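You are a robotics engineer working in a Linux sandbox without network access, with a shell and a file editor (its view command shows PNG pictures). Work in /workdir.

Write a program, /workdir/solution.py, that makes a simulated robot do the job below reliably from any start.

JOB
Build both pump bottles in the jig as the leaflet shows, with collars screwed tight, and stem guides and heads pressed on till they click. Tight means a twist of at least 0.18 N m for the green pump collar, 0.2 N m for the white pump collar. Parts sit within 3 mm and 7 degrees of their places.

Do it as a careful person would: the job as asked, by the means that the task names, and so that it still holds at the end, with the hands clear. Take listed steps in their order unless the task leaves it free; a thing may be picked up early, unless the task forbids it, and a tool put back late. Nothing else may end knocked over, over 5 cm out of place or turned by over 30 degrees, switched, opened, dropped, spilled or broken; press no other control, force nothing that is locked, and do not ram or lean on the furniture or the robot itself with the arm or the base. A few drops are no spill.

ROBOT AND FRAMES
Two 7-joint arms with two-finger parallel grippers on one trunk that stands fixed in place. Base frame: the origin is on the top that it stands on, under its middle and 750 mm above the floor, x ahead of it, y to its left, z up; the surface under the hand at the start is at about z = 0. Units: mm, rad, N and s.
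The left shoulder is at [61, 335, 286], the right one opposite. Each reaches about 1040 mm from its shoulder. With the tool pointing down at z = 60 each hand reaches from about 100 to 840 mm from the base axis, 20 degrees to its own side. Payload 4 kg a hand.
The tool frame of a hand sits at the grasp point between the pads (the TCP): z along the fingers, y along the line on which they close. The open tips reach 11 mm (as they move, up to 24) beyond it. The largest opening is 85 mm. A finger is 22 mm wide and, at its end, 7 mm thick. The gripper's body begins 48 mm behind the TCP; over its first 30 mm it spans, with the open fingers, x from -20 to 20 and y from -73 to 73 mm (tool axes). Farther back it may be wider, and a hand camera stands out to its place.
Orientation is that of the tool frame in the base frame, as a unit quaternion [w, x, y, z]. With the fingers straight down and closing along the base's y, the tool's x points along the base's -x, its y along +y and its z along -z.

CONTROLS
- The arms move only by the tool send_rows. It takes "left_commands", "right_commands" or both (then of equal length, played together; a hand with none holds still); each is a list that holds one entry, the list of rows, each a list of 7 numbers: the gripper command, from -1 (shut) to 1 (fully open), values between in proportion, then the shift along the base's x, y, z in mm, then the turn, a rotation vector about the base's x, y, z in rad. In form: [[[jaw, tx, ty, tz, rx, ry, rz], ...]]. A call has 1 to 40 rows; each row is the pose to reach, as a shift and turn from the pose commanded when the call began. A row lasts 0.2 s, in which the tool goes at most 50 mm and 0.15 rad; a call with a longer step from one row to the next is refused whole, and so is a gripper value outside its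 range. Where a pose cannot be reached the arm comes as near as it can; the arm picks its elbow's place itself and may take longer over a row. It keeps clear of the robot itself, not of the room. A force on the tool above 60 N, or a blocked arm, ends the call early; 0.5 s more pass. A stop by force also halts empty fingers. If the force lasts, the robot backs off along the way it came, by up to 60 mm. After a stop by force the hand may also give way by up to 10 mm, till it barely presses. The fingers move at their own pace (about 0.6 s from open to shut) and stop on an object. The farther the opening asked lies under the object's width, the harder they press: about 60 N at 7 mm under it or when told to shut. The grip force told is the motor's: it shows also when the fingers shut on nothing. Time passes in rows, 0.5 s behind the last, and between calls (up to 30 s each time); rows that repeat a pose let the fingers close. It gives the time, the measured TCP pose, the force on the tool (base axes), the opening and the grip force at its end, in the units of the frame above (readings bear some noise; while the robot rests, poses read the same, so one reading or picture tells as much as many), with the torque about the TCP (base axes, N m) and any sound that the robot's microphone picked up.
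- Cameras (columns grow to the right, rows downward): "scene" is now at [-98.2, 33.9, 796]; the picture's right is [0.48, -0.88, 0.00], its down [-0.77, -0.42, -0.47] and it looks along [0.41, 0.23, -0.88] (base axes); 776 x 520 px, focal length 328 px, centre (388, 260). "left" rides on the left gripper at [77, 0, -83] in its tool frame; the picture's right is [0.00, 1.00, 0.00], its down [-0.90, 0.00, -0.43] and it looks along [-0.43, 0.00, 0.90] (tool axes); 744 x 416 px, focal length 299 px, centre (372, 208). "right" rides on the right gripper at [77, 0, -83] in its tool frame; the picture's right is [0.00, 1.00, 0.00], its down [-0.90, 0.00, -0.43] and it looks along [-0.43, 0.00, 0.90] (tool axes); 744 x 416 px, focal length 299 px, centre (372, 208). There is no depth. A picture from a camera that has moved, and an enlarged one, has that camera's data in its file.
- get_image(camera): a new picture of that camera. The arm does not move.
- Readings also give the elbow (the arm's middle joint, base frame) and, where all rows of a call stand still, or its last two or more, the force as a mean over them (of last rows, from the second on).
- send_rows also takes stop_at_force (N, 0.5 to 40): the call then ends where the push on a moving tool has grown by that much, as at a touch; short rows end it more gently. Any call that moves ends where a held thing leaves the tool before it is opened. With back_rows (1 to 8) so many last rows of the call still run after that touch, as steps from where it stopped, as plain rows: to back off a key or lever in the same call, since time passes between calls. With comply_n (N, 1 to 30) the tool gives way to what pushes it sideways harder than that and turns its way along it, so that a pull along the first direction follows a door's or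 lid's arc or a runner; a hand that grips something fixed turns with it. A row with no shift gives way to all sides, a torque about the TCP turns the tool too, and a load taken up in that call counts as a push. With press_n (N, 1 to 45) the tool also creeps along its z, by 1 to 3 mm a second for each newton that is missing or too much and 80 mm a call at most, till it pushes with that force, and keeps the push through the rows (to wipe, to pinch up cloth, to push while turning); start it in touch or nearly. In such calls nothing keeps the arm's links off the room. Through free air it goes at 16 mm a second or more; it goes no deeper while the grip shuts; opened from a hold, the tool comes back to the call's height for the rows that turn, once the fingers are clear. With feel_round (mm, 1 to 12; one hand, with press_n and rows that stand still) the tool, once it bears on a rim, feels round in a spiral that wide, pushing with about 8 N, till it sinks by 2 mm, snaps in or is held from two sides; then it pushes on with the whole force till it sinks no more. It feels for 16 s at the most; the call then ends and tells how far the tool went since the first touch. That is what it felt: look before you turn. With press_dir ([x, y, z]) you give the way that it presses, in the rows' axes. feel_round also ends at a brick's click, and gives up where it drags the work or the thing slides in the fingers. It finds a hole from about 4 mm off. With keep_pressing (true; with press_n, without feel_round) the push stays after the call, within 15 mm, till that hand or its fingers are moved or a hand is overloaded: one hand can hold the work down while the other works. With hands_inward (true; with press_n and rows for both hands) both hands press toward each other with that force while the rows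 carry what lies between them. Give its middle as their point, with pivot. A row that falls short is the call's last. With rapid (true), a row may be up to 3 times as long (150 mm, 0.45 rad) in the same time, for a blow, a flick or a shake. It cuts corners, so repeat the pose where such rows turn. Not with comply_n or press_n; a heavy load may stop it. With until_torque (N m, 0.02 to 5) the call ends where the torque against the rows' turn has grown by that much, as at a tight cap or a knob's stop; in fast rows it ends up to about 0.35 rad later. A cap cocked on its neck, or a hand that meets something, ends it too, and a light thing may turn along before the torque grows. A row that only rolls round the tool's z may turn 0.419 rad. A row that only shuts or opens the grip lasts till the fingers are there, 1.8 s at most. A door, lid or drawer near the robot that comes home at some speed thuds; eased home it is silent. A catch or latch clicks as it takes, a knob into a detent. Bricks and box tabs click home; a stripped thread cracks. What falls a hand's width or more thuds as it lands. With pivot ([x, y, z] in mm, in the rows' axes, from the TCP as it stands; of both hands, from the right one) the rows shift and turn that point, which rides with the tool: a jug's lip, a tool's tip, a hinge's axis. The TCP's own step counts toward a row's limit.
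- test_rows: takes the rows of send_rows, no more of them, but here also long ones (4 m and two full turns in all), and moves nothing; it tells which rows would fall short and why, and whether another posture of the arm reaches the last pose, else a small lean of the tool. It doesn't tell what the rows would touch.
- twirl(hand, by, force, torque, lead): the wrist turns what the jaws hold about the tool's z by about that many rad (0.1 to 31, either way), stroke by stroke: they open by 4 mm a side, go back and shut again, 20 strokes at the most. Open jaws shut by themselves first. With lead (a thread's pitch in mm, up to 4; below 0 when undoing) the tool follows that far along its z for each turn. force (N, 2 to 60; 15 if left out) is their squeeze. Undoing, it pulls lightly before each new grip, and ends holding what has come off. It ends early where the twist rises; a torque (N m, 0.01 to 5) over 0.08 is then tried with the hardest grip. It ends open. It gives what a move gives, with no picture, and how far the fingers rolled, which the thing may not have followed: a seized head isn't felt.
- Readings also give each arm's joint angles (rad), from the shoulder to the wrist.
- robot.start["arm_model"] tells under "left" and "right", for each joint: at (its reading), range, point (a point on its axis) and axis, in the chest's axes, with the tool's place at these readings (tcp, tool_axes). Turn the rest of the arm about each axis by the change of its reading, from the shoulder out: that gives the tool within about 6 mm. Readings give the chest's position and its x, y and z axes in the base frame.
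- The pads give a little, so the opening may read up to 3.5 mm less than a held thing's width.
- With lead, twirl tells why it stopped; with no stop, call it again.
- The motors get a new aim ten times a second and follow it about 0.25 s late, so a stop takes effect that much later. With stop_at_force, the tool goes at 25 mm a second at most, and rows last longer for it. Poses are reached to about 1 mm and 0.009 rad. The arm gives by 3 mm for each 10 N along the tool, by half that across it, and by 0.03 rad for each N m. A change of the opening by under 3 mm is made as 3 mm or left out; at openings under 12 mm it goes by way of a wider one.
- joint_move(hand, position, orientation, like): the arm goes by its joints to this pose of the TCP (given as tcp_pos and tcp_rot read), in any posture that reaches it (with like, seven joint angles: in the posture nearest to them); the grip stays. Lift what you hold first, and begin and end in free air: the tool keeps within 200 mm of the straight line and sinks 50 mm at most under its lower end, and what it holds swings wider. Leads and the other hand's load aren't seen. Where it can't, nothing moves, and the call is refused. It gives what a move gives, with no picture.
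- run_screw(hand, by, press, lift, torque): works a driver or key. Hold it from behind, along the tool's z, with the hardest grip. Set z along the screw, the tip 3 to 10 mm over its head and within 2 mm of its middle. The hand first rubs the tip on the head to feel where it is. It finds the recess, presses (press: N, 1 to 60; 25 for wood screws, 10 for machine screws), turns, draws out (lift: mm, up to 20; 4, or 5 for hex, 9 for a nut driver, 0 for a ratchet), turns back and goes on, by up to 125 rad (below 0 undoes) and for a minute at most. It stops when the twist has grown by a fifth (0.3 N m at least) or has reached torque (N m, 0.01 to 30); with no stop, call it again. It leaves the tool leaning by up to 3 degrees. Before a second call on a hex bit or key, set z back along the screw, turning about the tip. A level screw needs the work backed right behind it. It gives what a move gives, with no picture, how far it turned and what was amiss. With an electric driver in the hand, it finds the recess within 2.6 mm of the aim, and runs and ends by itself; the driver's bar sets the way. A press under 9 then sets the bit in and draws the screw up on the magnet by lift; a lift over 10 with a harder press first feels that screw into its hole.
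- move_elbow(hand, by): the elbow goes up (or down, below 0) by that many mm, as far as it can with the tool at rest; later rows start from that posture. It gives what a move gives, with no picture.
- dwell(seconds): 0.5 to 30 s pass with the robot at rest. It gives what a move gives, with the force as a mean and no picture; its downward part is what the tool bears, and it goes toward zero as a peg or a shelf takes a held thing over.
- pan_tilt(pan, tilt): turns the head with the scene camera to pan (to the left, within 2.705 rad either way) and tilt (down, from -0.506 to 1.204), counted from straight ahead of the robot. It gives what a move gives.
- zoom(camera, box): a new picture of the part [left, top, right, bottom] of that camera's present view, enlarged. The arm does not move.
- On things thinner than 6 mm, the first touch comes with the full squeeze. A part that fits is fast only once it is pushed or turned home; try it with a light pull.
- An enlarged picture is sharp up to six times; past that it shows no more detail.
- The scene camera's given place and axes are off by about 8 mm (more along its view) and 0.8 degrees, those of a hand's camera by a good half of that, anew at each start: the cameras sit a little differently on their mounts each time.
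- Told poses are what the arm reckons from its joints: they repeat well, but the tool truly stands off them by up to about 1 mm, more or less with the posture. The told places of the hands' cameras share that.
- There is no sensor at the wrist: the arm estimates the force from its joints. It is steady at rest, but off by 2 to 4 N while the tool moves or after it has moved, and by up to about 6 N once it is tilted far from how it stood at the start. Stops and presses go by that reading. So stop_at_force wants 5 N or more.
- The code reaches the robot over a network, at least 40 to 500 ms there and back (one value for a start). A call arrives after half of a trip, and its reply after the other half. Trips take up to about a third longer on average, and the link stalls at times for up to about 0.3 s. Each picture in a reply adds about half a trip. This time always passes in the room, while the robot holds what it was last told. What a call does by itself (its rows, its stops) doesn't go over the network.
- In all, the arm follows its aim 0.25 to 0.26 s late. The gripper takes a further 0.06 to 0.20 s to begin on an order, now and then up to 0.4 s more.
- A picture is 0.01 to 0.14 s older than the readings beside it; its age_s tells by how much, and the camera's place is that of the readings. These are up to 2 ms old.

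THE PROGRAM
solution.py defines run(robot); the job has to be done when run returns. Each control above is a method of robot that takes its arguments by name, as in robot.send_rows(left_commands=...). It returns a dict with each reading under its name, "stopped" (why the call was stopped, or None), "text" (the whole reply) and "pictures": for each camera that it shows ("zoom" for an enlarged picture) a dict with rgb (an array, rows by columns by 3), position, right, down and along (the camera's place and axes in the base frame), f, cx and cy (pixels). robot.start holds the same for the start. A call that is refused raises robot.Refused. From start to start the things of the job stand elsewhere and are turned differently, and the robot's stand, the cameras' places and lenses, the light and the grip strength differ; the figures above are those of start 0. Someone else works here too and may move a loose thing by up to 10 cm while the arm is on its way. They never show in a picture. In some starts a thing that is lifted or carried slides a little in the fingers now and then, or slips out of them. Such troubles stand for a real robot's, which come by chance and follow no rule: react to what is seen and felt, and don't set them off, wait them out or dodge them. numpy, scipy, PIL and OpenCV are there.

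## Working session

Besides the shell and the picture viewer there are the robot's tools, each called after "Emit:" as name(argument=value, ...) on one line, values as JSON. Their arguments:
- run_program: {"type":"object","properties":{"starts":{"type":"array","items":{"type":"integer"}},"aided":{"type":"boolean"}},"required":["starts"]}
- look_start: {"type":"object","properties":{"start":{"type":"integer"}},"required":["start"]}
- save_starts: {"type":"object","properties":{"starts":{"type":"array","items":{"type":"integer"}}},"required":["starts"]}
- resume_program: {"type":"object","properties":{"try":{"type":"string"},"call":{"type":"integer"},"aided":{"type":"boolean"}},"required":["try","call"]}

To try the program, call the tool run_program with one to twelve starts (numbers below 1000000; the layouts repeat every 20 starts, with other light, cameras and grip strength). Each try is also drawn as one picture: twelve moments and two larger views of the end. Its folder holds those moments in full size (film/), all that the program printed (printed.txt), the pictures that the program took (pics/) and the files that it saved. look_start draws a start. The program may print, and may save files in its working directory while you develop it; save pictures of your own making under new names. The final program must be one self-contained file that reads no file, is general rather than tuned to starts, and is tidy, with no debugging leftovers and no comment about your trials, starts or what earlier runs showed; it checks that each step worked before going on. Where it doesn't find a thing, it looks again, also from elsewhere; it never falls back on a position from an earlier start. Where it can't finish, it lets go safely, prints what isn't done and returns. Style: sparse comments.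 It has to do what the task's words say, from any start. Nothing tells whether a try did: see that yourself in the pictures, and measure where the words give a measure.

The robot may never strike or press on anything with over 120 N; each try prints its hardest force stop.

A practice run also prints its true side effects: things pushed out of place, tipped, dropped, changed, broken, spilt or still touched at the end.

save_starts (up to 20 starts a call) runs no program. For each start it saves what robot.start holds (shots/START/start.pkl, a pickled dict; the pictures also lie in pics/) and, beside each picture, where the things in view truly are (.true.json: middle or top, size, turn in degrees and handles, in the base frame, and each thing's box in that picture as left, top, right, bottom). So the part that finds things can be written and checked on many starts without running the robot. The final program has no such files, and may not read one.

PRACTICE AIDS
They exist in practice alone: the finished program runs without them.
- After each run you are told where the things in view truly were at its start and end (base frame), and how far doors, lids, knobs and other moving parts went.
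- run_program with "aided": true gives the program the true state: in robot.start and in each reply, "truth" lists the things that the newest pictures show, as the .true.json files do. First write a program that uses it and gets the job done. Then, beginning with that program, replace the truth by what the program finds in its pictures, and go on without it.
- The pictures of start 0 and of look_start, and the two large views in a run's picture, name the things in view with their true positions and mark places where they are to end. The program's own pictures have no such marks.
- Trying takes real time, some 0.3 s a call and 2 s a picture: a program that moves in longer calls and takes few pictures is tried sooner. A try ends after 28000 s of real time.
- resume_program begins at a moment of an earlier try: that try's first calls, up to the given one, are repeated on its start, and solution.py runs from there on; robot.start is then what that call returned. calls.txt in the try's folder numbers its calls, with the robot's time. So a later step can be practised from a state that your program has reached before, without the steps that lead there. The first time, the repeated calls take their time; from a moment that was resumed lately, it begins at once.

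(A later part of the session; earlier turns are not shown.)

```bash
cd /workdir; cat src/f_plan.py
```

```text
# ---------------------------------------------------------------- choosing how to take a part and how to put it in

HOVER, SHOVE, APART, MEETING = 55., 95., 100., vec(350, 0, 370)
LYING, LEANING = (-np.pi / 2, np.pi / 2), (-2.4, -2, -1.2, -.8, -.4, .4, .8, 1.2, 2, 2.4, np.pi)


@dataclass
class Placing:
    cost: float
    start: tuple        # the pose and posture from which the hand first looks at the place
    foot: np.ndarray    # where the part is put, and its axes there
    axes: np.ndarray


@dataclass
class Plan:
    cost: float
    arm: Arm
    part: Part
    hold: Hold
    grip: tuple         # the tool's place and axes in the part's frame
    opening: float
    start: tuple        # the pose and posture from which the hand first looks at the part


def ball_grips(slants):
    """A ball can also be taken by a corner of the pads."""
    spin, slant, aside = grid(np.arange(24) * np.pi / 12, slants, [0, -7, 7]).reshape(-1, 3).T
    R = about(2, spin) @ TOOL_DOWN @ about(1, slant)
    p = (BALL.hold.levels[0] + 5) * UP - (tip_reach(BALL.width) - 5) * R[:, :, 2] + aside[:, None] * R[:, :, 0]
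    return p, R, 1 + 3 * abs(slant) + abs(aside) / 5


def grips(part, hold, slants):
    """Tool places and axes in a part's frame, and the cost of each."""
    slants, by_heel = sorted({sign * slant for slant in slants for sign in (-1, 1)}), hold is not part.kind.hold
    if part.kind is BALL:
        return ball_grips(slants)
    axes = (part.flipped() if by_heel else part).R
    across = np.cross(UP, axes[:, 2]) if lean(axes[:, 2]) > .05 else vec(0, 1, 0)
    spins = [0, np.pi] if hold is HEAD.hold else np.arctan2(*(across @ axes)[1::-1]) + np.arange(24) * np.pi / 12
    spin, slant, rank, depth = grid(spins, slants, range(len(hold.levels)), [1.5, 3, 5]).reshape(-1, 4).T
    cos, sin = np.cos(slant) + 1e-9, abs(np.sin(slant)) + 1e-9
    height = np.take(hold.levels, rank.astype(int)) + depth * cos + PAD_HALF * sin - 5 * (cos + sin - 1)
    above = np.minimum(hold.top - height, PAD_HALF / sin)
    touch = above + np.minimum(depth / cos, PAD_HALF / sin)
    R = about(2, spin) @ TOOL_DOWN @ about(1, slant)
    p = height[:, None] * UP - (tip_reach(hold.width) - depth)[:, None] * R[:, :, 2]
    tilt = lean(-(axes @ R)[:, :, 2])
    cost = 1.5 * abs(slant) + .7 * tilt + .3 * rank + np.maximum(12 - touch, 0) / 10 + np.maximum(4 - depth - above * cos, 0) ** 2 / 2
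    useful = (touch > 5) & (tilt < 1.15) & ((slant != 0) | (depth == 3))
    if by_heel:
        p, R, cost = part.kind.height * UP + p @ about(0, np.pi), about(0, np.pi) @ R, cost + tilt - 1.5 * abs(slant)
        useful &= R[:, 2, 0] < .3       # the camera must leave the part's top to the other hand
    return p[useful], R[useful], cost[useful]


def finger_room(p, R, gaps, solids):
    """The least room round the fingers, at these openings and on their way in."""
    tips = np.concatenate([finger_points(gap) for gap in gaps] + [finger_points(gaps[0]) - 25 * UP])
    return clearance(p[:, None] + tips @ R.swapaxes(1, 2), 0, solids, 8.)


def tried_before(arm, R):
    """The cost of tool axes like those with which the arm has just failed."""
    return sum(2 * ((R * tried).sum((1, 2)) > 2.7) for tried in arm.failed)


def outlook(p, R, lowest, ceiling, back):
    """A pose over p where what hangs lowest under the tool clears the ceiling, drawn back so that the camera looks down."""
    p = p - back * unit(R[..., 0] * vec(1, 1, 0))
    return p + np.maximum(ceiling - lowest - p[..., 2], 0)[..., None] * UP


def lowest(R, points):
    return (R[..., 2, :] @ points.T).min(-1)


def rest_height(kind, p, R):
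    """How far down a part can be brought by a tool at p with axes R in its frame."""
    if kind not in (BALL, SPRING, PISTON):
        return kind.rest
    return max(kind.rest, MOUTH + 1.5 - p[2] - lowest(R, finger_points(kind.width)))


def into_pump(kind, axis, spout_axes):
    """A goal: for any grip, the feet and axes with which a part may end in a pump, and their costs."""
    slants = (0, -.2, .2) if kind is BALL else (0,)
    turns = np.concatenate([about(2, np.arange(24) * np.pi / 12) @ about(1, slant) for slant in slants])
    turns = spout_axes[None] if kind is HEAD else turns
    return lambda grip: (np.tile(vec(*axis, rest_height(kind, *grip)), (len(turns), 1)), turns, 3 * lean(turns[:, :, 2]))


def onto_table(kind, spots, costs, slants=None):
    """A goal: on one of these spots, at one of the slants; without any, upright if the part can stand, or else lying."""
    slants = slants or (LYING if kind is CHAMBER else (0,))
    spot, slant, roll = grid(range(len(spots)), slants, np.arange(12) * np.pi / 6).reshape(-1, 3).T
    spot = spot.astype(int)

    def goal(grip):
        turns = about(2, roll) @ about(1, slant) @ about(2, np.arctan2(grip[1][0, 1], grip[1][1, 1]))
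        feet = spots[spot] - turns[:, :, 2] * vec(1, 1, 0) * kind.height / 2 - lowest(turns, np.concatenate(kind.pieces))[:, None] * UP
        tips = (feet + turns @ grip[0])[:, 2] + lowest(turns @ grip[1], finger_points(kind.width))
        drop = np.maximum(.5 - tips, 0)
        return feet + drop[:, None] * UP, turns, costs[spot] + 2 * drop + 99 * (drop > 8)
    return goal


def held_out(taker):
    """A goal: in mid-air, with the top toward the other arm."""
    azimuth, rise = grid(np.sign(SHOULDER[taker.side][1]) * vec(1, 1.57, 2.15), [-.6, 0, .6, 1.2]).reshape(-1, 2).T
    axes = heading(azimuth) * np.cos(rise)[:, None] + np.outer(np.sin(rise), UP)
    turns = (swing(UP, axes)[:, None] @ about(2, np.arange(12) * np.pi / 6)).reshape(-1, 3, 3)
    return lambda grip: (MEETING - turns @ grip[0] - 40 * turns[:, :, 2], turns, np.zeros(len(turns)))


def placing(arm, kind, grip, goal, ceiling, solids, posture):
    """The best way to bring a part so gripped to a goal, coming from this posture; None if there is none."""
    feet, turns, cost = goal(grip)
    p, R = feet + turns @ grip[0], turns @ grip[1]
    below = lowest(R, (np.concatenate(kind.pieces) - grip[0]) @ grip[1])
    ways = []
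    for back, aside in ((45, 0), (15, -45), (15, 45)):
        first = outlook(p + aside * unit(R[:, :, 1] * vec(1, 1, 0)), R, below, ceiling, back)
        u, reach = arm.paths(np.stack([first, outlook(p, R, below, ceiling - 12, 0), p]), R, kind.width + 10, solids)
        total = cost + reach + .15 * abs(u - posture).max(1) + abs(aside) / 25
        ways += [Placing(total[j], (first[j], R[j], u[j]), feet[j], turns[j]) for j in cheapest(total, 1)[0]]
        if reach.min() < 3:
            break
    return min(ways, key=lambda way: way.cost, default=None)


def plans(arm, part, hold, slants, goal, ceiling, solids, at_goal):
    """Some of the arm's best ways to take a part so that it can be brought to a goal."""
    grip_p, grip_R, cost = grips(part, hold, slants)
    p, R = part.foot + grip_p @ part.R.T, part.R @ grip_R
    openings = hold.width + vec(13, 7, 4.2)
    room = np.array([finger_room(p, R, [gap, hold.width], solids) for gap in openings])
    squeeze = vec(0, .4, 1.5)[:, None] + np.maximum(5 - room, 0) / 3 + np.maximum(1.8 - room, 0) + 2 * np.maximum(.5 - room, 0)
    cost, narrow = cost + squeeze.min(0) + tried_before(arm, R), squeeze.argmin(0)
    free = np.flatnonzero(room.max(0) > -.6)
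    if not len(free):
        return
    hover = p - HOVER * R[:, :, 2]
    first, over = (outlook(hover, R, lowest(R, finger_points(openings[0])), ceiling, back) for back in (80, 0))
    lifted = p + (ceiling - part.lowest()) * UP
    u, reach = arm.paths(np.stack([first, over, hover, p, lifted])[:, free], R[free], openings[0], solids)
    cost = cost[free] + reach + .15 * abs(u - arm.joints()).max(1)
    found = 0
    for k in cheapest(cost, 300)[0]:
        i = free[k]
        way = np.r_[np.linspace(over[i], hover[i], 12), np.linspace(lifted[i], p[i] + 15 * UP, 12)]
        if finger_room(way, R[i][None], [openings[narrow[i]]], solids).min() < 0:
            continue
        onward = placing(arm, part.kind, (grip_p[i], grip_R[i]), goal, ceiling, at_goal, u[k])
        if onward:
            yield Plan(cost[k] + onward.cost, arm, part, hold, (grip_p[i], grip_R[i]), openings[narrow[i]], (first[i], R[i], u[k]))
            found += 1
            if found == 10:
                return


def handovers(giver, taker, goal, ceiling, solids, at_goal):
    """Ways to pass a part on toward a goal: the cost, where the giver offers it, where the taker starts, and its grip."""
    kind, grasp = giver.held.kind, giver.grasp()
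    feet, turns, _ = held_out(taker)(grasp)

    def side_of(arm, grip, gap):
        p, R = feet + turns @ grip[0], turns @ grip[1]
        (u,), (cost,) = arm.all_paths(np.stack([p - APART * R[:, :, 2], p]), R, gap, solids, [0.])
        return p, R, u, cost, arm.spheres(*forward(arm.side, u[-1]), gap)
    offer_p, offer_R, offer_u, offer_cost, (centres, sizes) = side_of(giver, grasp, giver.gap)
    for slant in kind.hold.slants[:4]:
        grip_p, grip_R, grip_cost = grips(Part(kind, giver.held.colour), kind.hold, [slant])
        room = finger_room(grip_p, grip_R, [kind.width + 13, kind.width], finger_boxes(*grasp, giver.gap))
        grip_cost = grip_cost + np.maximum(6 - room, 0) / 2 + 99 * (room < .5)
        for i in cheapest(grip_cost, 6)[0]:
            grip = grip_p[i], grip_R[i]
            p, R, u, cost, (X, radii) = side_of(taker, grip, kind.width + 13)
            cost = cost + offer_cost + tightness((norm(X[:, :, None] - centres[:, None]) - radii[:, None] - sizes).min((1, 2)) - 10)
            for j in cheapest(cost, 1)[0]:
                onward = placing(taker, kind, grip, goal, ceiling, at_goal, u[-1, j])
                yield (grip_cost[i] + cost[j] + (onward.cost if onward else 20), (offer_p[j], offer_R[j], offer_u[-1, j]),
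                       (p[j] - APART * R[j, :, 2], R[j], u[0, j]), grip)


def level_rolls(slants, count):
    """Tool axes with the fingers level, by slant and then clockwise all round."""
    slant, roll = grid(slants, np.arange(count) * -2 * np.pi / count).reshape(-1, 2).T
    return about(2, roll) @ about(1, slant) @ TOOL_DOWN


def shoves(arm, part, ceiling, solids):
    """The arm's ways to push a part into the open with the shut fingers, best with the back of one."""
    R = (level_rolls([0, .4, .7, 1], 24)[:, None] @ about(2, np.arange(4) * np.pi / 2)).reshape(-1, 3, 3)
    X, tips = part.points()[::4], finger_points(0) @ R.swapaxes(1, 2)
    heights = tips[..., 2] - tips[..., 2].min(1, keepdims=True) + part.lowest() + 2
    weights, snags = np.exp(-heights[..., None] / 3), [solid for solid in solids if isinstance(solid, Rod)]
    ends, offsets = (tips * weights).sum(1) / weights.sum(1), [0, -1, 1] + [-2, 2] * (part.kind is BALL)
    for way, length in product(CIRCLE[::2], (SHOVE, SHOVE / 2)):
        steps, across = np.linspace(0, length, 9)[:, None, None] * way, np.cross(UP, way)
        snagged = clearance(X + steps[1:], 0, snags).min() < 5
        if clearance(X + steps + UP, 0, solids).min() < -1.5 or (snagged and length == SHOVE):
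            continue
        front = np.where(heights < min(X[:, 2].max(), part.lowest() + 30) + 2, tips @ way, -99).max(1)
        p = np.outer((X @ way).min() - 5 - front, way) + np.outer((part.middle() - ends) @ across, across)
        p[:, 2] = heights[:, 0] - tips[:, 0, 2]
        aside = np.repeat(offsets, len(R))
        p, turns = np.tile(p, (len(offsets), 1)) + np.outer(aside * min(part.kind.width / 2, 7), across), np.tile(R, (len(offsets), 1, 1))
        cost = 2 * lean(-turns[:, :, 2]) + 3 * (1 - abs(turns[:, :, 1] @ way)) + abs(aside) + tried_before(arm, turns)
        cost += (40 - clearance(X + steps[-1], 0, solids[1:], 40.)) / 10 + 4 * snagged + (length < SHOVE)
        free = cheapest(cost, len(cost))[0]
        for step in steps[::2]:
            free = free[finger_room(p[free] + step, turns[free], [0], solids) > 1][:300]
        if len(free):
            p, turns = p[free], turns[free]
            first = outlook(p, turns, lowest(turns, finger_points(0)), ceiling, 0)
            u, reach = arm.paths(np.stack([first, p, p + steps[-1]]), turns, 0, solids)
            for j in cheapest(cost[free] + reach, 1)[0]:
                yield cost[free[j]] + reach[j], arm, part, (first[j], turns[j], u[j]), p[j], length * way


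# ---------------------------------------------------------------- choosing how to screw a collar on

COLLAR_GAP, PITCH, ROLLS = 40., 4., 32


def wrench_place(axis, foot, R):
    """Where the tool is when it has these axes and grips a collar with its foot at that height."""
    return vec(*axis, foot + 9) - (tip_reach(COLLAR.width) - 6) * R[..., 2]


def descents(arm, p, R, gap, ceiling, solids):
    """Ways straight down to these poses: where they start, and for each swivel their postures and costs."""
    first = outlook(p, R, lowest(R, finger_points(gap)), ceiling - 6, 0)
    u, cost = arm.all_paths(np.stack([first, p]), R, gap, solids, np.linspace(-.9, .9, 7))
    room = finger_room(p, R, [gap], solids)
    return first, u, cost + 99 * (room < 2) + (8 - room) / 6 + tried_before(arm, R)


def wary(radii):
    """The robot wants more room between its two elbows than their size asks for."""
    return radii + 6 * (radii > 55)


def screwings(holder, turner, axis, ceiling, solids):
    """Pairs of a hold on a bottle's body and a stroke on its collar, with their costs."""
    hold_R = level_rolls(np.outer([-1, 1], [.75, .83, .92, 1.05]).ravel(), 72)
    turn_R = level_rolls([0, -.2, .2, -.4, .4, -.6, .6], ROLLS)
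    hold_p = vec(*axis, 58) - 9 * hold_R[:, :, 2]
    hold_first, hold_u, hold_cost = descents(holder, hold_p, hold_R, 85, ceiling, solids)
    turn_first, turn_u, turn_cost = descents(turner, wrench_place(axis, COLLAR.seat, turn_R), turn_R, COLLAR_GAP, ceiling, solids)
    turn_cost = turn_cost + 2 * lean(-turn_R[:, :, 2])
    free = turn_cost < 99
    p, R, elbow, wrist = forward(turner.side, turn_u.swapaxes(1, 2)[free])
    X, radii = turner.spheres(p, R, elbow, wrist, COLLAR_GAP)
    tips = p[..., None, :] + finger_points(COLLAR_GAP)[::3] @ R.swapaxes(-1, -2)
    X, radii = np.concatenate([X, tips], -2), np.r_[wary(radii), np.zeros(tips.shape[-2])]
    steps = np.arange(2, 8)
    for k, i in zip(*cheapest(hold_cost + 99 * (not free.any()), 150)):
        centres, sizes = holder.spheres(*forward(holder.side, hold_u[k, -1, i]), 60)
        room = ((cdist(X.reshape(-1, 3), centres) - wary(sizes)).min(1).reshape(X.shape[:-1]) - radii).min((1, 2))
        cost = turn_cost.copy()
        cost[free] += 1.3 * tightness(room)
        cost = cost.reshape(len(cost), -1, ROLLS)
        worst = np.maximum.accumulate([np.roll(cost, -n, -1) for n in range(steps[-1] + 1)])[steps]
        worst = worst.reshape(len(steps), *free.shape) + 8 / steps[:, None, None]
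        for n, m, j in zip(*cheapest(worst, 1)):
            yield (hold_cost[k, i] + worst[n, m, j], holder, (hold_first[i], hold_R[i], hold_u[k, 0, i]), hold_p[i],
                   (turn_first[j], turn_R[j], turn_u[m, 0, j]), steps[n] * 2 * np.pi / ROLLS)
```

```bash
cd /workdir; sed -n 1,300p src/h_job.py
```

```text
# ---------------------------------------------------------------- moving parts about

LANDMARKS = {BOTTLE: [SOCKET], CHAMBER: [BOTTLE], BALL: [CHAMBER], SPRING: [CHAMBER], PISTON: [CHAMBER],
             COLLAR: [CHAMBER, PISTON], GUIDE: [PISTON, COLLAR], HEAD: [PISTON, GUIDE]}
OFFSETS = grid(*[np.arange(-28, 29) * .25] * 2, [0]).reshape(-1, 3)
PUSHES = 10, 17, 24, 31, 38, 45, 45
TIGHT = .32
ATTEMPTS, PATIENCE = 7, 2


class Hopeless(Exception):
    """The job cannot be finished."""


class Handler(Bench):
    attempt, upset = 0, False

    def go(self, arm, p, R, u):
        if not arm.travel(p, R, u, self.solids(arm)):
            raise Trouble(f'the {arm.side} arm finds no free way')

    def study(self, arm, parts, margin):
        X = np.concatenate([part.points() for part in parts])
        view = arm.look(np.concatenate([X + margin * way for way in CIRCLE[::12]]))
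        return develop(view, parts[0].middle(), self.warmth)

    def carrier(self):
        return next((arm for arm in self.arms if arm.held), None)

    def rise(self, arm):
        """Goes straight up till the fingers and what they hold are above everything."""
        low = arm.holding().lowest() if arm.held else arm.p[2] + lowest(arm.R, finger_points(arm.gap))
        if low < self.ceiling() - 1:
            arm.line(arm.p + (self.ceiling() - low) * UP, step=30.)

    def options(self, part, slants, goal, near=()):
        """The ways to take a part and bring it to a goal; either end of a lying spring may come first."""
        ways = [part] + [part.flipped()] * bool(part.kind is SPRING and lean(part.R[:, 2]) > 1)
        solids = self.solids(None, [part]), self.solids(None, [part, *near])
        for arm in self.arms:
            for way in ways:
                for plan in plans(arm, way, part.kind.hold, slants, goal, self.ceiling(), *solids):
                    plan.cost += .6 * (not self.other(arm).parked())
                    yield plan

    def ways_in(self, part, pump):
        """Plans that bring a part straight into a pump; one that is pressed or screwed on has to be gripped square."""
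        slants = part.kind.hold.slants
        if slants is SQUARE and lean(part.R[:, 2]) > .1:
            return []
        return list(self.options(part, slants, into_pump(part.kind, pump.axis, self.spout_axes), pump.parts.values()))

    def ways_round(self, part, pump):
        """Plans that take a fallen part by its heel, so that the other hand can have its top."""
        solids = self.solids(None, [part])
        for arm, heel in product(self.arms, part.kind.heels if lean(part.R[:, 2]) > 1.1 else ()):
            for plan in plans(arm, part, heel, heel.slants, held_out(self.other(arm)), self.ceiling(), solids, solids):
                plan.cost += 4 + norm(SHOULDER[self.other(arm).side][:2] - pump.axis) / 300 + 2 * part.kind.heels.index(heel)
                yield plan

    def take(self, options):
        """Picks a part up by the cheapest of the plans; returns the arm."""
        plan = min(options, key=lambda plan: plan.cost)
        arm, part, kind = plan.arm, plan.part, plan.part.kind
        self.make_way(arm)
        arm.failed.append(plan.start[1])
        arm.grip(plan.opening)
        self.go(arm, *plan.start)
        views = [self.study(arm, [part], 20)]
        p, R = part.foot + part.R @ plan.grip[0], part.R @ plan.grip[1]
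        hover = p - HOVER * R[:, 2]
        arm.move(vec(*hover[:2], arm.p[2]), R)
        arm.move(hover)
        views.append(self.study(arm, [part], 12))
        listed, screens = self.at_place(part)[0], self.screens(self.at_place(part))
        seen = refined(part, views, screens)
        note('take', part, arm.side, 'cost %.1f slant %.2f' % (plan.cost, lean(-plan.grip[1][:, 2])), plan.opening, seen.foot, difference(seen, part), round(rating(seen, views, screens), 2))  #dbg
        plain = max(rating(seen, views, screens), (kind is not SPRING) * sharpness(seen, views, screens).mean() - .35)
        if plain < (.2 if self.suspicion(part) else .42):
            arm.failed.pop()
            self.forget(part)
            raise Trouble(f'the {part} is not where it was')
        wrong_way = kind in self.fallen and kind in (COLLAR, GUIDE) and upside_down(seen, views[-1])
        listed.foot, listed.R = (seen.flipped().foot, seen.flipped().R) if wrong_way else (seen.foot, seen.R)
        if wrong_way:
            raise Trouble(f'the {part} stands on its other end')
        p, R = seen.foot + seen.R @ plan.grip[0], seen.R @ plan.grip[1]
        if finger_room(p[None], R[None], [plan.opening], self.solids(None, [listed])) < -1.5:
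            raise Trouble(f'the {part} has to be taken another way')
        self.reach(arm, p, R, part)
        arm.clasp(seen, plan.hold)
        self.forget(seen, arm.holds())
        self.fallen.add(kind)
        arm.holding()
        arm.line(arm.p + 25 * UP, step=6.)
        self.rise(arm)
        arm.holding()
        return arm

    def reach(self, arm, p, R, part):
        """Brings the open fingers round a part, the last stretch by feel."""
        arm.move(p - 32 * R[:, 2], R)
        if arm.touch(p, 3.) and norm(arm.p - p) > 2:
            for either in self.arms:
                either.failed += [R, R @ about(2, np.pi)]
            raise Trouble(f'the fingers met something on their way to the {part}')

    def hand_over(self, giver, pump):
        """Passes a part that is held by its heel to the other hand; returns that arm."""
        taker, kind = self.other(giver), giver.held.kind
        self.make_way(giver)
        options = list(handovers(giver, taker, into_pump(kind, pump.axis, self.spout_axes), self.ceiling(),
                                 self.solids(), self.solids(None, pump.parts.values())))
        if not options:
            raise Trouble(f'the {giver.held} cannot be passed to the other hand')
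        cost, offer, start, grip = min(options, key=lambda option: option[0])
        note('hand over', giver.held, giver.side, round(cost, 1), offer[0], offer[1][:, 2], start[1][:, 2], grip[0])  #dbg
        self.go(giver, *offer)
        taker.grip(kind.width + 13)
        self.go(taker, *start)
        part = giver.holding()
        try:
            self.reach(taker, part.foot + part.R @ grip[0], part.R @ grip[1], part)
            taker.clasp(part, kind.hold)
            note('   forces', giver.read('ft_force'), taker.read('ft_force'), giver.gap)  #dbg
        finally:
            empty, hold = (giver, giver.hold) if taker.holds() else (taker, kind.hold)
            empty.held = None
            empty.grip(hold.width + 13)
            empty.line(empty.p - APART * empty.R[:, 2], step=20.)
        if not taker.holds():
            raise Trouble(f'the {taker.side} hand missed the {part}')
        return taker

    def bring(self, arm, goals, near=()):
        """Carries the held part to where the camera overlooks the first goal it can reach; returns how it is to be put there."""
        for goal in goals:
            way = placing(arm, arm.held.kind, arm.grasp(), goal, self.ceiling(), self.solids(None, near), arm.joints())
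            if way:
                self.make_way(arm)
                self.go(arm, *way.start)
                return way
        raise Trouble(f'the {arm.held} cannot be put down with this grip')

    def examine(self, arm, marks):
        """A picture of the marks and of any held part, whose place in the hand it measures."""
        if not arm.held:
            return self.study(arm, marks, 7)
        view = self.study(arm, marks + [arm.holding()], 7)
        p, R = view.hand
        part = in_hand(arm.held.carried(p, R), view)
        arm.held = part.carried(-R.T @ p, R.T)
        view.screens += part.screens()
        return view

    def set_down(self, arm):
        """Puts the held part on a free spot of the table."""
        spots = self.free_spots(arm.p)
        way = self.bring(arm, [onto_table(arm.held.kind, *spots, slants) for slants in (None, LYING, LEANING)])
        self.examine(arm, [])
        p, R = arm.pose_for(way.foot, way.axes)
        arm.move(vec(*p[:2], arm.p[2]), R)
        arm.move(p + 30 * UP)
        arm.touch(p - 4 * UP, 2.)
        note('   set down', arm.held, arm.holding().foot, way.foot, way.axes[:, 2])  #dbg
        if arm.holding().foot[2] > way.foot[2] + 8:
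            self.fittings.setdefault('unknown', []).append(Rod(arm.holding().middle() * vec(1, 1, 0), arm.holding().foot, 20))
            raise Trouble(f'something lies under the {arm.held}')
        part = arm.release()
        part.foot[2] -= part.lowest()
        self.last_seen[part.kind] = part.middle()
        if lean(way.axes[:, 2]) < .05:
            self.loose.append(part)
        self.rise(arm)

    def shove(self, options):
        """Pushes a part along the table by the cheapest of the plans, and looks where it has gone."""
        cost, arm, part, start, p, push = min(options, key=lambda option: option[0])
        note('shove', part, cost, arm.side, push, start[1][:, 1:].T.ravel())  #dbg
        self.make_way(arm)
        arm.failed.append(start[1])
        arm.grip(0)
        self.go(arm, *start)
        if arm.touch(p, 5.) and norm(arm.p - p) > 3:
            raise Trouble(f'the fingers met something on their way to the {part}')
        arm.touch(arm.p + push, 5.)
        self.forget(part, True)
        self.last_seen[part.kind] += arm.p - p
        self.fallen.add(part.kind)
        arm.line(arm.p - 8 * unit(push))
        self.rise(arm)
        self.hunt(part.kind)

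    def promising(self, options):
        """Whether there is a plan to try; a tight one is not tried again and again."""
        return any(plan.cost < 12 or self.attempt % 3 < 2 for plan in options)

    def rearrange(self, parts):
        """Moves one of the parts to open ground, pushing it if it cannot be gripped; returns whether there was a way."""
        options = [plan for part in parts for plan in self.options(part, ANY, onto_table(part.kind, *self.free_spots(part.foot)))]
        if self.promising(options):
            self.set_down(self.take(options))
            return True
        options = [option for part in parts for arm in self.arms for option in shoves(arm, part, self.ceiling(), self.solids(None, [part]))]
        if options:
            self.shove(options)
        return bool(options)

    def neighbours(self, part):
        """The loose parts of other kinds round a part, each in a list of its own, the nearest first."""
        apart = {other: clearance(other.points(), 0, part.solids(), 60.) for other in self.loose if other.kind is not part.kind}
        return [[other] for other in sorted(apart, key=apart.get) if apart[other] < 45]

    def part_arms(self):
        """Where both arms are out, parks the one that can go first."""
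        for arm in self.arms:
            if not (self.left.parked() or self.right.parked()):
                with suppress(Trouble):
                    self.make_way(arm)

    def recover(self):
        """Gets both hands into free air, and notes where a part was lost."""
        for arm in sorted(self.arms, key=lambda arm: -arm.p[2]):
            arm.call('dwell', seconds=.5)
            arm.resync()
            if arm.held and not arm.holds():
                self.last_seen[arm.held.kind], arm.held = arm.p, None
            if not arm.held and arm.read('grasp_force') > 4:
                arm.ease()
                arm.grip(min(arm.gap + 14, 85))
            self.rise(arm)
        self.part_arms()
        self.upset = False

    def persist(self, step, *arguments, attempts=ATTEMPTS):
        """Repeats a step till it works, getting the hands clear in between; returns whether it did."""
        for arm in self.arms:
            arm.failed = []
        self.jig_checked = False
        for attempt in range(attempts):
            self.attempt = attempt
            try:
                if self.upset:
                    self.recover()
                step(*arguments)
                return True
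            except (Trouble, self.robot.Refused, ValueError, cv2.error) as trouble:
                print(trouble)
                note('TROUBLE', '' if isinstance(trouble, Trouble) else traceback.format_exc())  #dbg
                self.upset = True
        return False


# ---------------------------------------------------------------- the job

class Job(Handler):

    def sight(self, arm, pump, kinds):
        """Measures where the pump's axis is, stepping aside if the hand hides it."""
        marks, screens = [pump.parts[kind] for kind in kinds], self.screens(pump.parts.values())
        views = [self.examine(arm, marks)]

        def hidden():
            return sum(len(mark.outline(view, screens)[0]) for mark in marks for view in views) < 45
        if hidden():
            p, sides = arm.p, arm.p + np.outer([70, -70], arm.R[:, 1])
            cost = arm.paths(np.stack([[p, p], sides]), np.stack([arm.R] * 2), arm.gap, self.solids(arm))[1]
            for side in sides[cheapest(cost + sides[:, :2].sum(1) / 500, 1)]:
                arm.move(side)
                views.append(self.examine(arm, marks))
                arm.move(p)
        shift, score = level_shift(marks, views, screens, 5, .02)
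        note('   sight', shift, round(score, 2), pump.axis + shift[:2], [sum(len(mark.outline(view, screens)[0]) for mark in marks) for view in views])  #dbg
        if hidden() or (score < .5 and self.jig_checked):
            return
        if score < .5:
            self.jig_doubted = True
            raise Trouble(f'the {marks[0]} is not where it was')
        pump.shift(shift * (.4 if BOTTLE in kinds else 1))

    def feel_in(self, arm, pump, axes, pecks):
        """Lowers the held part into the pump; where it lands on an edge, it tries the likeliest other places."""
        kind, axis = arm.held.kind, vec(*pump.axis, 0)
        rest = rest_height(kind, *arm.grasp())

        def lower():
            arm.touch(arm.p + (rest - 2.5 * (rest == kind.rest) - arm.holding().foot[2]) * UP, 1.2)
            return arm.holding().foot[2] < rest + 2.5
        arm.move(*arm.pose_for(axis + (self.ceiling() - 10) * UP, axes))
        likely = (1 + (norm(OFFSETS) ** 2 + (OFFSETS @ arm.R[:, 1]) ** 2) / 2) ** -2
        errors, height = [np.zeros(3)], kind.entry
        for peck in range(pecks):
            aim = OFFSETS[likely.argmax()] - np.mean(errors, 0)
            arm.move(*arm.pose_for(axis + aim + height * UP, axes))
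            entered, part = lower(), arm.holding()
            landed, height = (part.middle() - axis) * vec(1, 1, 0), min(part.foot[2] + 3, kind.entry + 3)
            note('   felt', aim[:2], landed[:2], round(part.foot[2], 1), arm.read('ft_force'))  #dbg
            if not entered and kind in (CHAMBER, COLLAR):
                arm.wobble(axis + landed + NECK * UP)
                note('   wobbled', arm.holding().foot - axis, arm.read('ft_force'))  #dbg
```

```bash
cd /workdir; sed -n 300,600p src/h_job.py
```

```text
                note('   wobbled', arm.holding().foot - axis, arm.read('ft_force'))  #dbg
                sunk = arm.holding().foot[2]
                entered = sunk < rest + 2.5 or (sunk < part.foot[2] - 3 and lower())
                if not entered and kind is CHAMBER and sunk < (60 if peck >= PATIENCE else 50):
                    entered = self.let_drop(arm)
                if not entered:
                    arm.line(arm.p + (height - arm.holding().foot[2]) * UP, step=10.)
            if entered and (kind not in (GUIDE, HEAD) or self.press_on(arm, pump)):
                return True
            likely = likely * (1 - .9 * np.exp(-.5 * (norm(OFFSETS - landed) / (.5 + .15 * norm(landed))) ** 2))
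            errors.append(landed - aim)
        return False

    def let_drop(self, arm):
        """Lets go of a chamber that has caught in the neck, and takes it again unless it falls home; returns whether it did."""
        part = arm.release()
        if part.foot[2] > CHAMBER.seat + 12:
            arm.clasp(part, CHAMBER.hold)
        if not arm.holds():
            arm.held = None
        note('   let drop', part.foot, not arm.held)  #dbg
        return not arm.held

    def press_on(self, arm, pump):
        """Presses the held part on, with a fresh grip if it has slid; returns False for a head that has missed its stem."""
        for _ in range(2):
            clicked, missed = self.press(arm)
            if clicked or missed:
                return clicked
            part = arm.release()
            part.foot = vec(*pump.axis, part.kind.rest)
            arm.line(vec(*arm.p[:2], part.foot[2] + arm.grip_height))
            arm.clasp(part, arm.hold)
        raise Trouble(f'the {arm.held} does not click')

    def press(self, arm):
        """Pushes harder and harder; returns whether it clicked, and whether it stood on an edge."""
        start = aim = arm.read('tcp_pos')
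        outward, last = unit((aim - SHOULDER[arm.side]) * vec(1, 1, 0)), 4

        def push(force):
            nonlocal last
            back = (aim - arm.read('tcp_pos')) * vec(1, 1, 0) - .06 * (force - last) * outward
            rows, last = np.outer(np.minimum(np.arange(1, 9) / 4, 1), np.r_[back, 0, 0, 0]), force
            text = arm.rows(rows, press_n=force, press_dir=[0, 0, -1], keep_pressing=True)['text']
            note('   press', force, arm.read('tcp_pos') - start, round(arm.holding().foot[2], 1), arm.read('ft_force'))  #dbg
            return 'snap' in text or 'click' in text
        for force in PUSHES:
            clicked = push(force)
            missed = arm.held.kind is HEAD and force > 15 and start[2] - arm.read('tcp_pos')[2] < 1 and not clicked
            if clicked or missed:
                break
        aim = arm.read('tcp_pos')
        for force in [last / 2] * (last > 20) + [3]:
            clicked |= push(force)
        return clicked, missed

    def put_in(self, arm, pump):
        kind = arm.held.kind
        way = self.bring(arm, [into_pump(kind, pump.axis, self.spout_axes)], pump.parts.values())
        for pecks in (7, 20):
            self.sight(arm, pump, LANDMARKS[kind])
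            if self.feel_in(arm, pump, way.axes, pecks):
                break
            self.rise(arm)
            arm.move(*way.start[:2])
        else:
            raise Trouble(f'the {arm.held} does not go in')
        if arm.held:
            arm.release()
        self.last_seen[kind], part = vec(*pump.axis, 0), pump.fitted(kind, self.spout_axes)
        if kind in (BALL, SPRING):
            sure = self.look_down(arm, pump, kind)
        else:
            sure = 1 if kind in (GUIDE, HEAD) else self.seated(pump, part, self.look_over(arm, part, way))
        if sure < .62:
            raise Trouble(f'the {part} has not stayed in its place')
        pump.parts[kind] = part
        self.fallen.discard(kind)
        if kind is HEAD:
            self.aim_spout(arm, pump, way)
        self.rise(arm)

    def look_over(self, arm, part, way):
        """Pictures from two places of a part that was just let go."""
        arm.move(arm.p + (max(self.ceiling(), part.at(part.kind.height)[2] + 18) + 30 - arm.p[2]) * UP)
        views = [self.study(arm, [part], 8)]
        arm.move(way.start[0] + max(arm.p[2] - way.start[0][2], 0) * UP, way.start[1])
        return views + [self.study(arm, [part], 8)]

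    def seated(self, pump, part, views):
        """From 0 to 1, how plainly the views show a part upright in its place."""
        seen, score = relocated(part, views, self.screens(pump.parts.values()))
        rim = seen.at(part.kind.height) + (part.kind.mouth + .5) * CIRCLE
        filled = np.mean([sample(view.maps[part.colour], view.project(rim)) for view in views])
        note('   check', part, difference(seen, part), round(score, 2), 'fill', round(filled, 2))  #dbg
        score *= 1 if part.kind is BOTTLE else ramp(filled, .2, .55)
        height, tilt = (6, .2) if part.kind is COLLAR else (4.5, .1)
        return score * (abs(seen.foot[2] - part.foot[2]) < height and lean(seen.R[:, 2]) < tilt)

    def look_down(self, arm, pump, kind):
        """Looks down the chamber; returns from 0 to 1 how plainly it holds the ball or the spring."""
        self.rise(arm)
        chamber = pump.parts[CHAMBER]
        try:
            self.make_way(arm)
            arm.vantage(vec(*pump.axis, MOUTH), 190, UP, ALL_ROUND, self.solids(arm), [0])
        except Trouble:
            arm = self.other(arm)
            self.make_way(arm)
            arm.vantage(vec(*pump.axis, MOUTH), 190, UP, ALL_ROUND, self.solids(arm), [0])
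        view = self.study(arm, [chamber], 8)
        shine = glint(kind, view, pump.axis + level_shift([chamber], [view], (), 3)[0][:2])
        note('   bore', kind.name, round(shine, 2))  #dbg
        return ramp(shine, .35, .85) if kind is BALL else ramp(shine, .2, .47)

    def turned_up_in(self, pump, kind):
        """Whether a part that went missing over the pump is in its place after all."""
        if kind in (GUIDE, HEAD) or not self.missing(kind) or norm(self.last_seen.get(kind, UP)[:2] - pump.axis) > 60:
            return False
        part, arm = pump.fitted(kind, self.spout_axes), self.arms[int(pump is self.pumps[1])]
        if kind in (BALL, SPRING):
            return self.look_down(arm, pump, kind) > .62
        return self.seated(pump, part, self.views_of(arm, part.middle(), (50, 50))) > .6

    def aim_spout(self, arm, pump, way):
        """Turns a head that has clicked on till its spout points along the jig."""
        head, p, R = pump.parts[HEAD], arm.p, arm.R
        for _ in range(3):
            seen, score = relocated(head, self.look_over(arm, head, way), self.screens(pump.parts.values()))
            note('   spout', difference(seen, head), round(score, 2))  #dbg
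            error = difference(seen, head)[5]
            if abs(error) < .05 or score < .55:
                return
            arm.move(vec(*p[:2], arm.p[2]), about(2, error) @ R)
            arm.touch(p, 3.)
            arm.grip(HEAD.width - 4)
            arm.line(arm.p, R)
            arm.grip(HEAD.width + 10)

    def fetch(self, kind, pump):
        """Picks up a suitable part, first moving it or its neighbours where it cannot be gripped as it lies; returns the arm."""
        for _ in range(5):
            self.hunt(kind)
            parts = [part for part in self.loose if str(part) == str(pump.model(kind))]
            if not parts:
                raise Hopeless(f'the {pump.model(kind)} cannot be found')
            options = [plan for part in parts for plan in (*self.ways_in(part, pump), *self.ways_round(part, pump))]
            if self.promising(options) or not any(self.rearrange(group) for group in [parts, *self.neighbours(parts[0])]):
                if options:
                    return self.take(options)
                break
        self.forget(parts[0], self.attempt < 4)
        raise Trouble(f'the {parts[0]} cannot be gripped')

    def install(self, kind, pump):
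        arm = self.carrier()
        if kind in pump.parts:
            return
        self.follow_jig(self.other(arm) if arm else self.left)
        if arm and (self.attempt % 2 == 0 or arm.held.kind is not kind):
            self.set_down(arm)
        elif not arm and self.attempt and self.turned_up_in(pump, kind):
            pump.parts[kind] = pump.fitted(kind, self.spout_axes)
            return
        arm = self.carrier() or self.fetch(kind, pump)
        self.put_in(self.hand_over(arm, pump) if arm.hold in kind.heels else arm, pump)

    def crowded(self, part):
        """Whether a part would be hard to take once the pumps beside it have been built up to its step."""
        step, later = ORDER.index(part.kind), copy.copy(self)
        later.loose = [other for other in self.loose if ORDER.index(other.kind) >= step]
        later.pumps = [Pump(pump.glass, pump.trim, socket) for pump, socket in zip(self.pumps, self.sockets)]
        for pump in later.pumps:
            pump.parts.update({kind: pump.fitted(kind, self.spout_axes) for kind in ORDER[:step + 1]})
        own = [pump for pump in later.pumps if str(pump.model(part.kind)) == str(part)][-1]
        del own.parts[part.kind]
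        return not any(plan.cost < 7 for plan in later.ways_in(part, own))

    def tidy(self):
        """Looks for the parts not found yet, and moves those that lie too near the jig to open ground."""
        if self.carrier():
            self.set_down(self.carrier())
        for kind in ORDER:
            self.hunt(kind, 2)
        for kind in ORDER[3:]:
            for _ in range(3):
                near = [part for part in self.loose if part.kind is kind and norm(self.sockets - part.middle()).min() < 130]
                if not self.rearrange([part for part in near if self.crowded(part)]):
                    break

    def twists(self, arm):
        """The torque against a clockwise turn, as the turning and as the holding hand feel it."""
        return vec(arm.read('wrist_torque')[2], -self.other(arm).read('wrist_torque')[2])

    def screw(self, pump):
        """Screws a collar tight with one hand while the other holds the bottle."""
        self.follow_jig(self.left)
        solids = self.solids(None, pump.parts.values())
        options = [option for arm in self.arms for option in screwings(arm, self.other(arm), pump.axis, self.ceiling(), solids)]
        if not options:
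            raise Hopeless(f'the {pump.glass} bottle cannot be held')
        cost, holder, over, hold, first, length = min(options, key=lambda option: option[0])
        note('screw plan', round(cost, 1), holder.side, -over[1][:, 2], over[2], -first[1][:, 2], first[2], round(length, 2))  #dbg
        arm, collar = self.other(holder), pump.parts[COLLAR]
        self.make_way(holder)
        holder.failed.append(over[1])
        arm.failed.append(first[1])
        holder.grip(85)
        self.go(holder, *over)
        if holder.touch(hold, 5.):
            raise Trouble(f'the hand met something on its way to the {pump.glass} bottle')
        holder.grip(BELLY.width - 8.5)
        note('   hold', holder.gap, holder.read('grasp_force'), holder.read('ft_force'))  #dbg
        arm.grip(COLLAR_GAP)
        self.go(arm, *first)
        self.sight(arm, pump, [PISTON, COLLAR])
        arm.move(vec(*wrench_place(pump.axis, 0, first[1])[:2], arm.p[2]))
        self.wind(arm, pump, first[1], length)
        arm.move(*first[:2])
        holder.grip(85)
        self.make_way(holder)
        holder.move(over[0])
        pump.tight = True

    def wind(self, arm, pump, start, length):
        """Turns the collar stroke by stroke till the hand feels it tight."""
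        rolls = np.linspace(0, length, int(length / .13) + 2)
        R, collar, squeeze = about(2, -rolls) @ start, pump.parts[COLLAR], 4.
        for _ in range(int(20 / length) + 4):
            path = wrench_place(pump.axis, collar.foot[2], R) - np.outer(rolls, PITCH / (2 * np.pi) * UP)
            arm.line(path[0], R[0], 8.)
            if pump.twist > TIGHT:
                return
            arm.grip(COLLAR.width - squeeze)
            if abs(arm.gap - COLLAR.width) > 3.5:
                raise Trouble(f'the {collar} is not between the fingers')
            before = arm.measured()[1]
            reply = arm.rows(np.c_[path - path[0], -np.outer(rolls, UP)][1:], press_n=7, press_dir=[0, 0, -1], until_torque=.3)
            rolled = -rotvec(arm.measured()[1] @ before.T)[2]
            pump.turned += rolled
            collar.foot[2] = max(COLLAR.rest - pump.turned * PITCH / (2 * np.pi), COLLAR.seat)
            note('   stroke', round(rolled, 2), round(pump.turned, 2), arm.read('tcp_pos') - path[0], arm.gap, arm.read('grasp_force'), arm.read('ft_force'), bool(reply['stopped']))  #dbg
            trying = pump.turned > (7 if reply['stopped'] else 12)
            if trying:
                arm.rows(np.outer(np.arange(1, 6) / 5, [0, 0, 0, 0, 0, -.15]))
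                twists = self.twists(arm)
            arm.ease()
            arm.grip(COLLAR_GAP)
            if trying:
                pump.twist = min(twists - self.twists(arm))
                note('   twist', twists - self.twists(arm), round(pump.twist, 2))  #dbg
                squeeze = min(squeeze + (pump.turned > 9.5), 10)
        raise Trouble(f'the {collar} does not come tight')

    def build(self):
        if not self.persist(self.explore, attempts=3):
            raise Hopeless('the work cannot be made out')
        self.persist(self.tidy, attempts=3)
        for kind in ORDER:
            for pump in self.pumps:
                if not self.persist(self.install, kind, pump):
                    raise Hopeless(f'the {pump.model(kind)} will not go into the {pump.glass} pump')
                if kind is COLLAR and not self.persist(self.screw, pump, attempts=4):
                    raise Hopeless(f'the {pump.trim} collar cannot be screwed tight')

    def withdraw(self):
        """Puts down what is still held and takes both hands away."""
        if self.carrier():
            self.set_down(self.carrier())
        self.part_arms()
        for arm in self.arms:
            arm.park(self.solids(arm))


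def run(robot):
    job = Job(robot)
    try:
        job.build()
        print('Both pumps are built.')
    except Hopeless as reason:
        print(f'Stopped: {reason}.')
        for pump in job.pumps:
            undone = [kind.name for kind in ORDER if kind not in pump.parts] + ['tightening the collar'] * (not pump.tight)
            print(f"Not done on the {pump.glass} bottle: {', '.join(undone) or 'nothing'}.")
        job.upset = True
    job.persist(job.withdraw, attempts=3)
```

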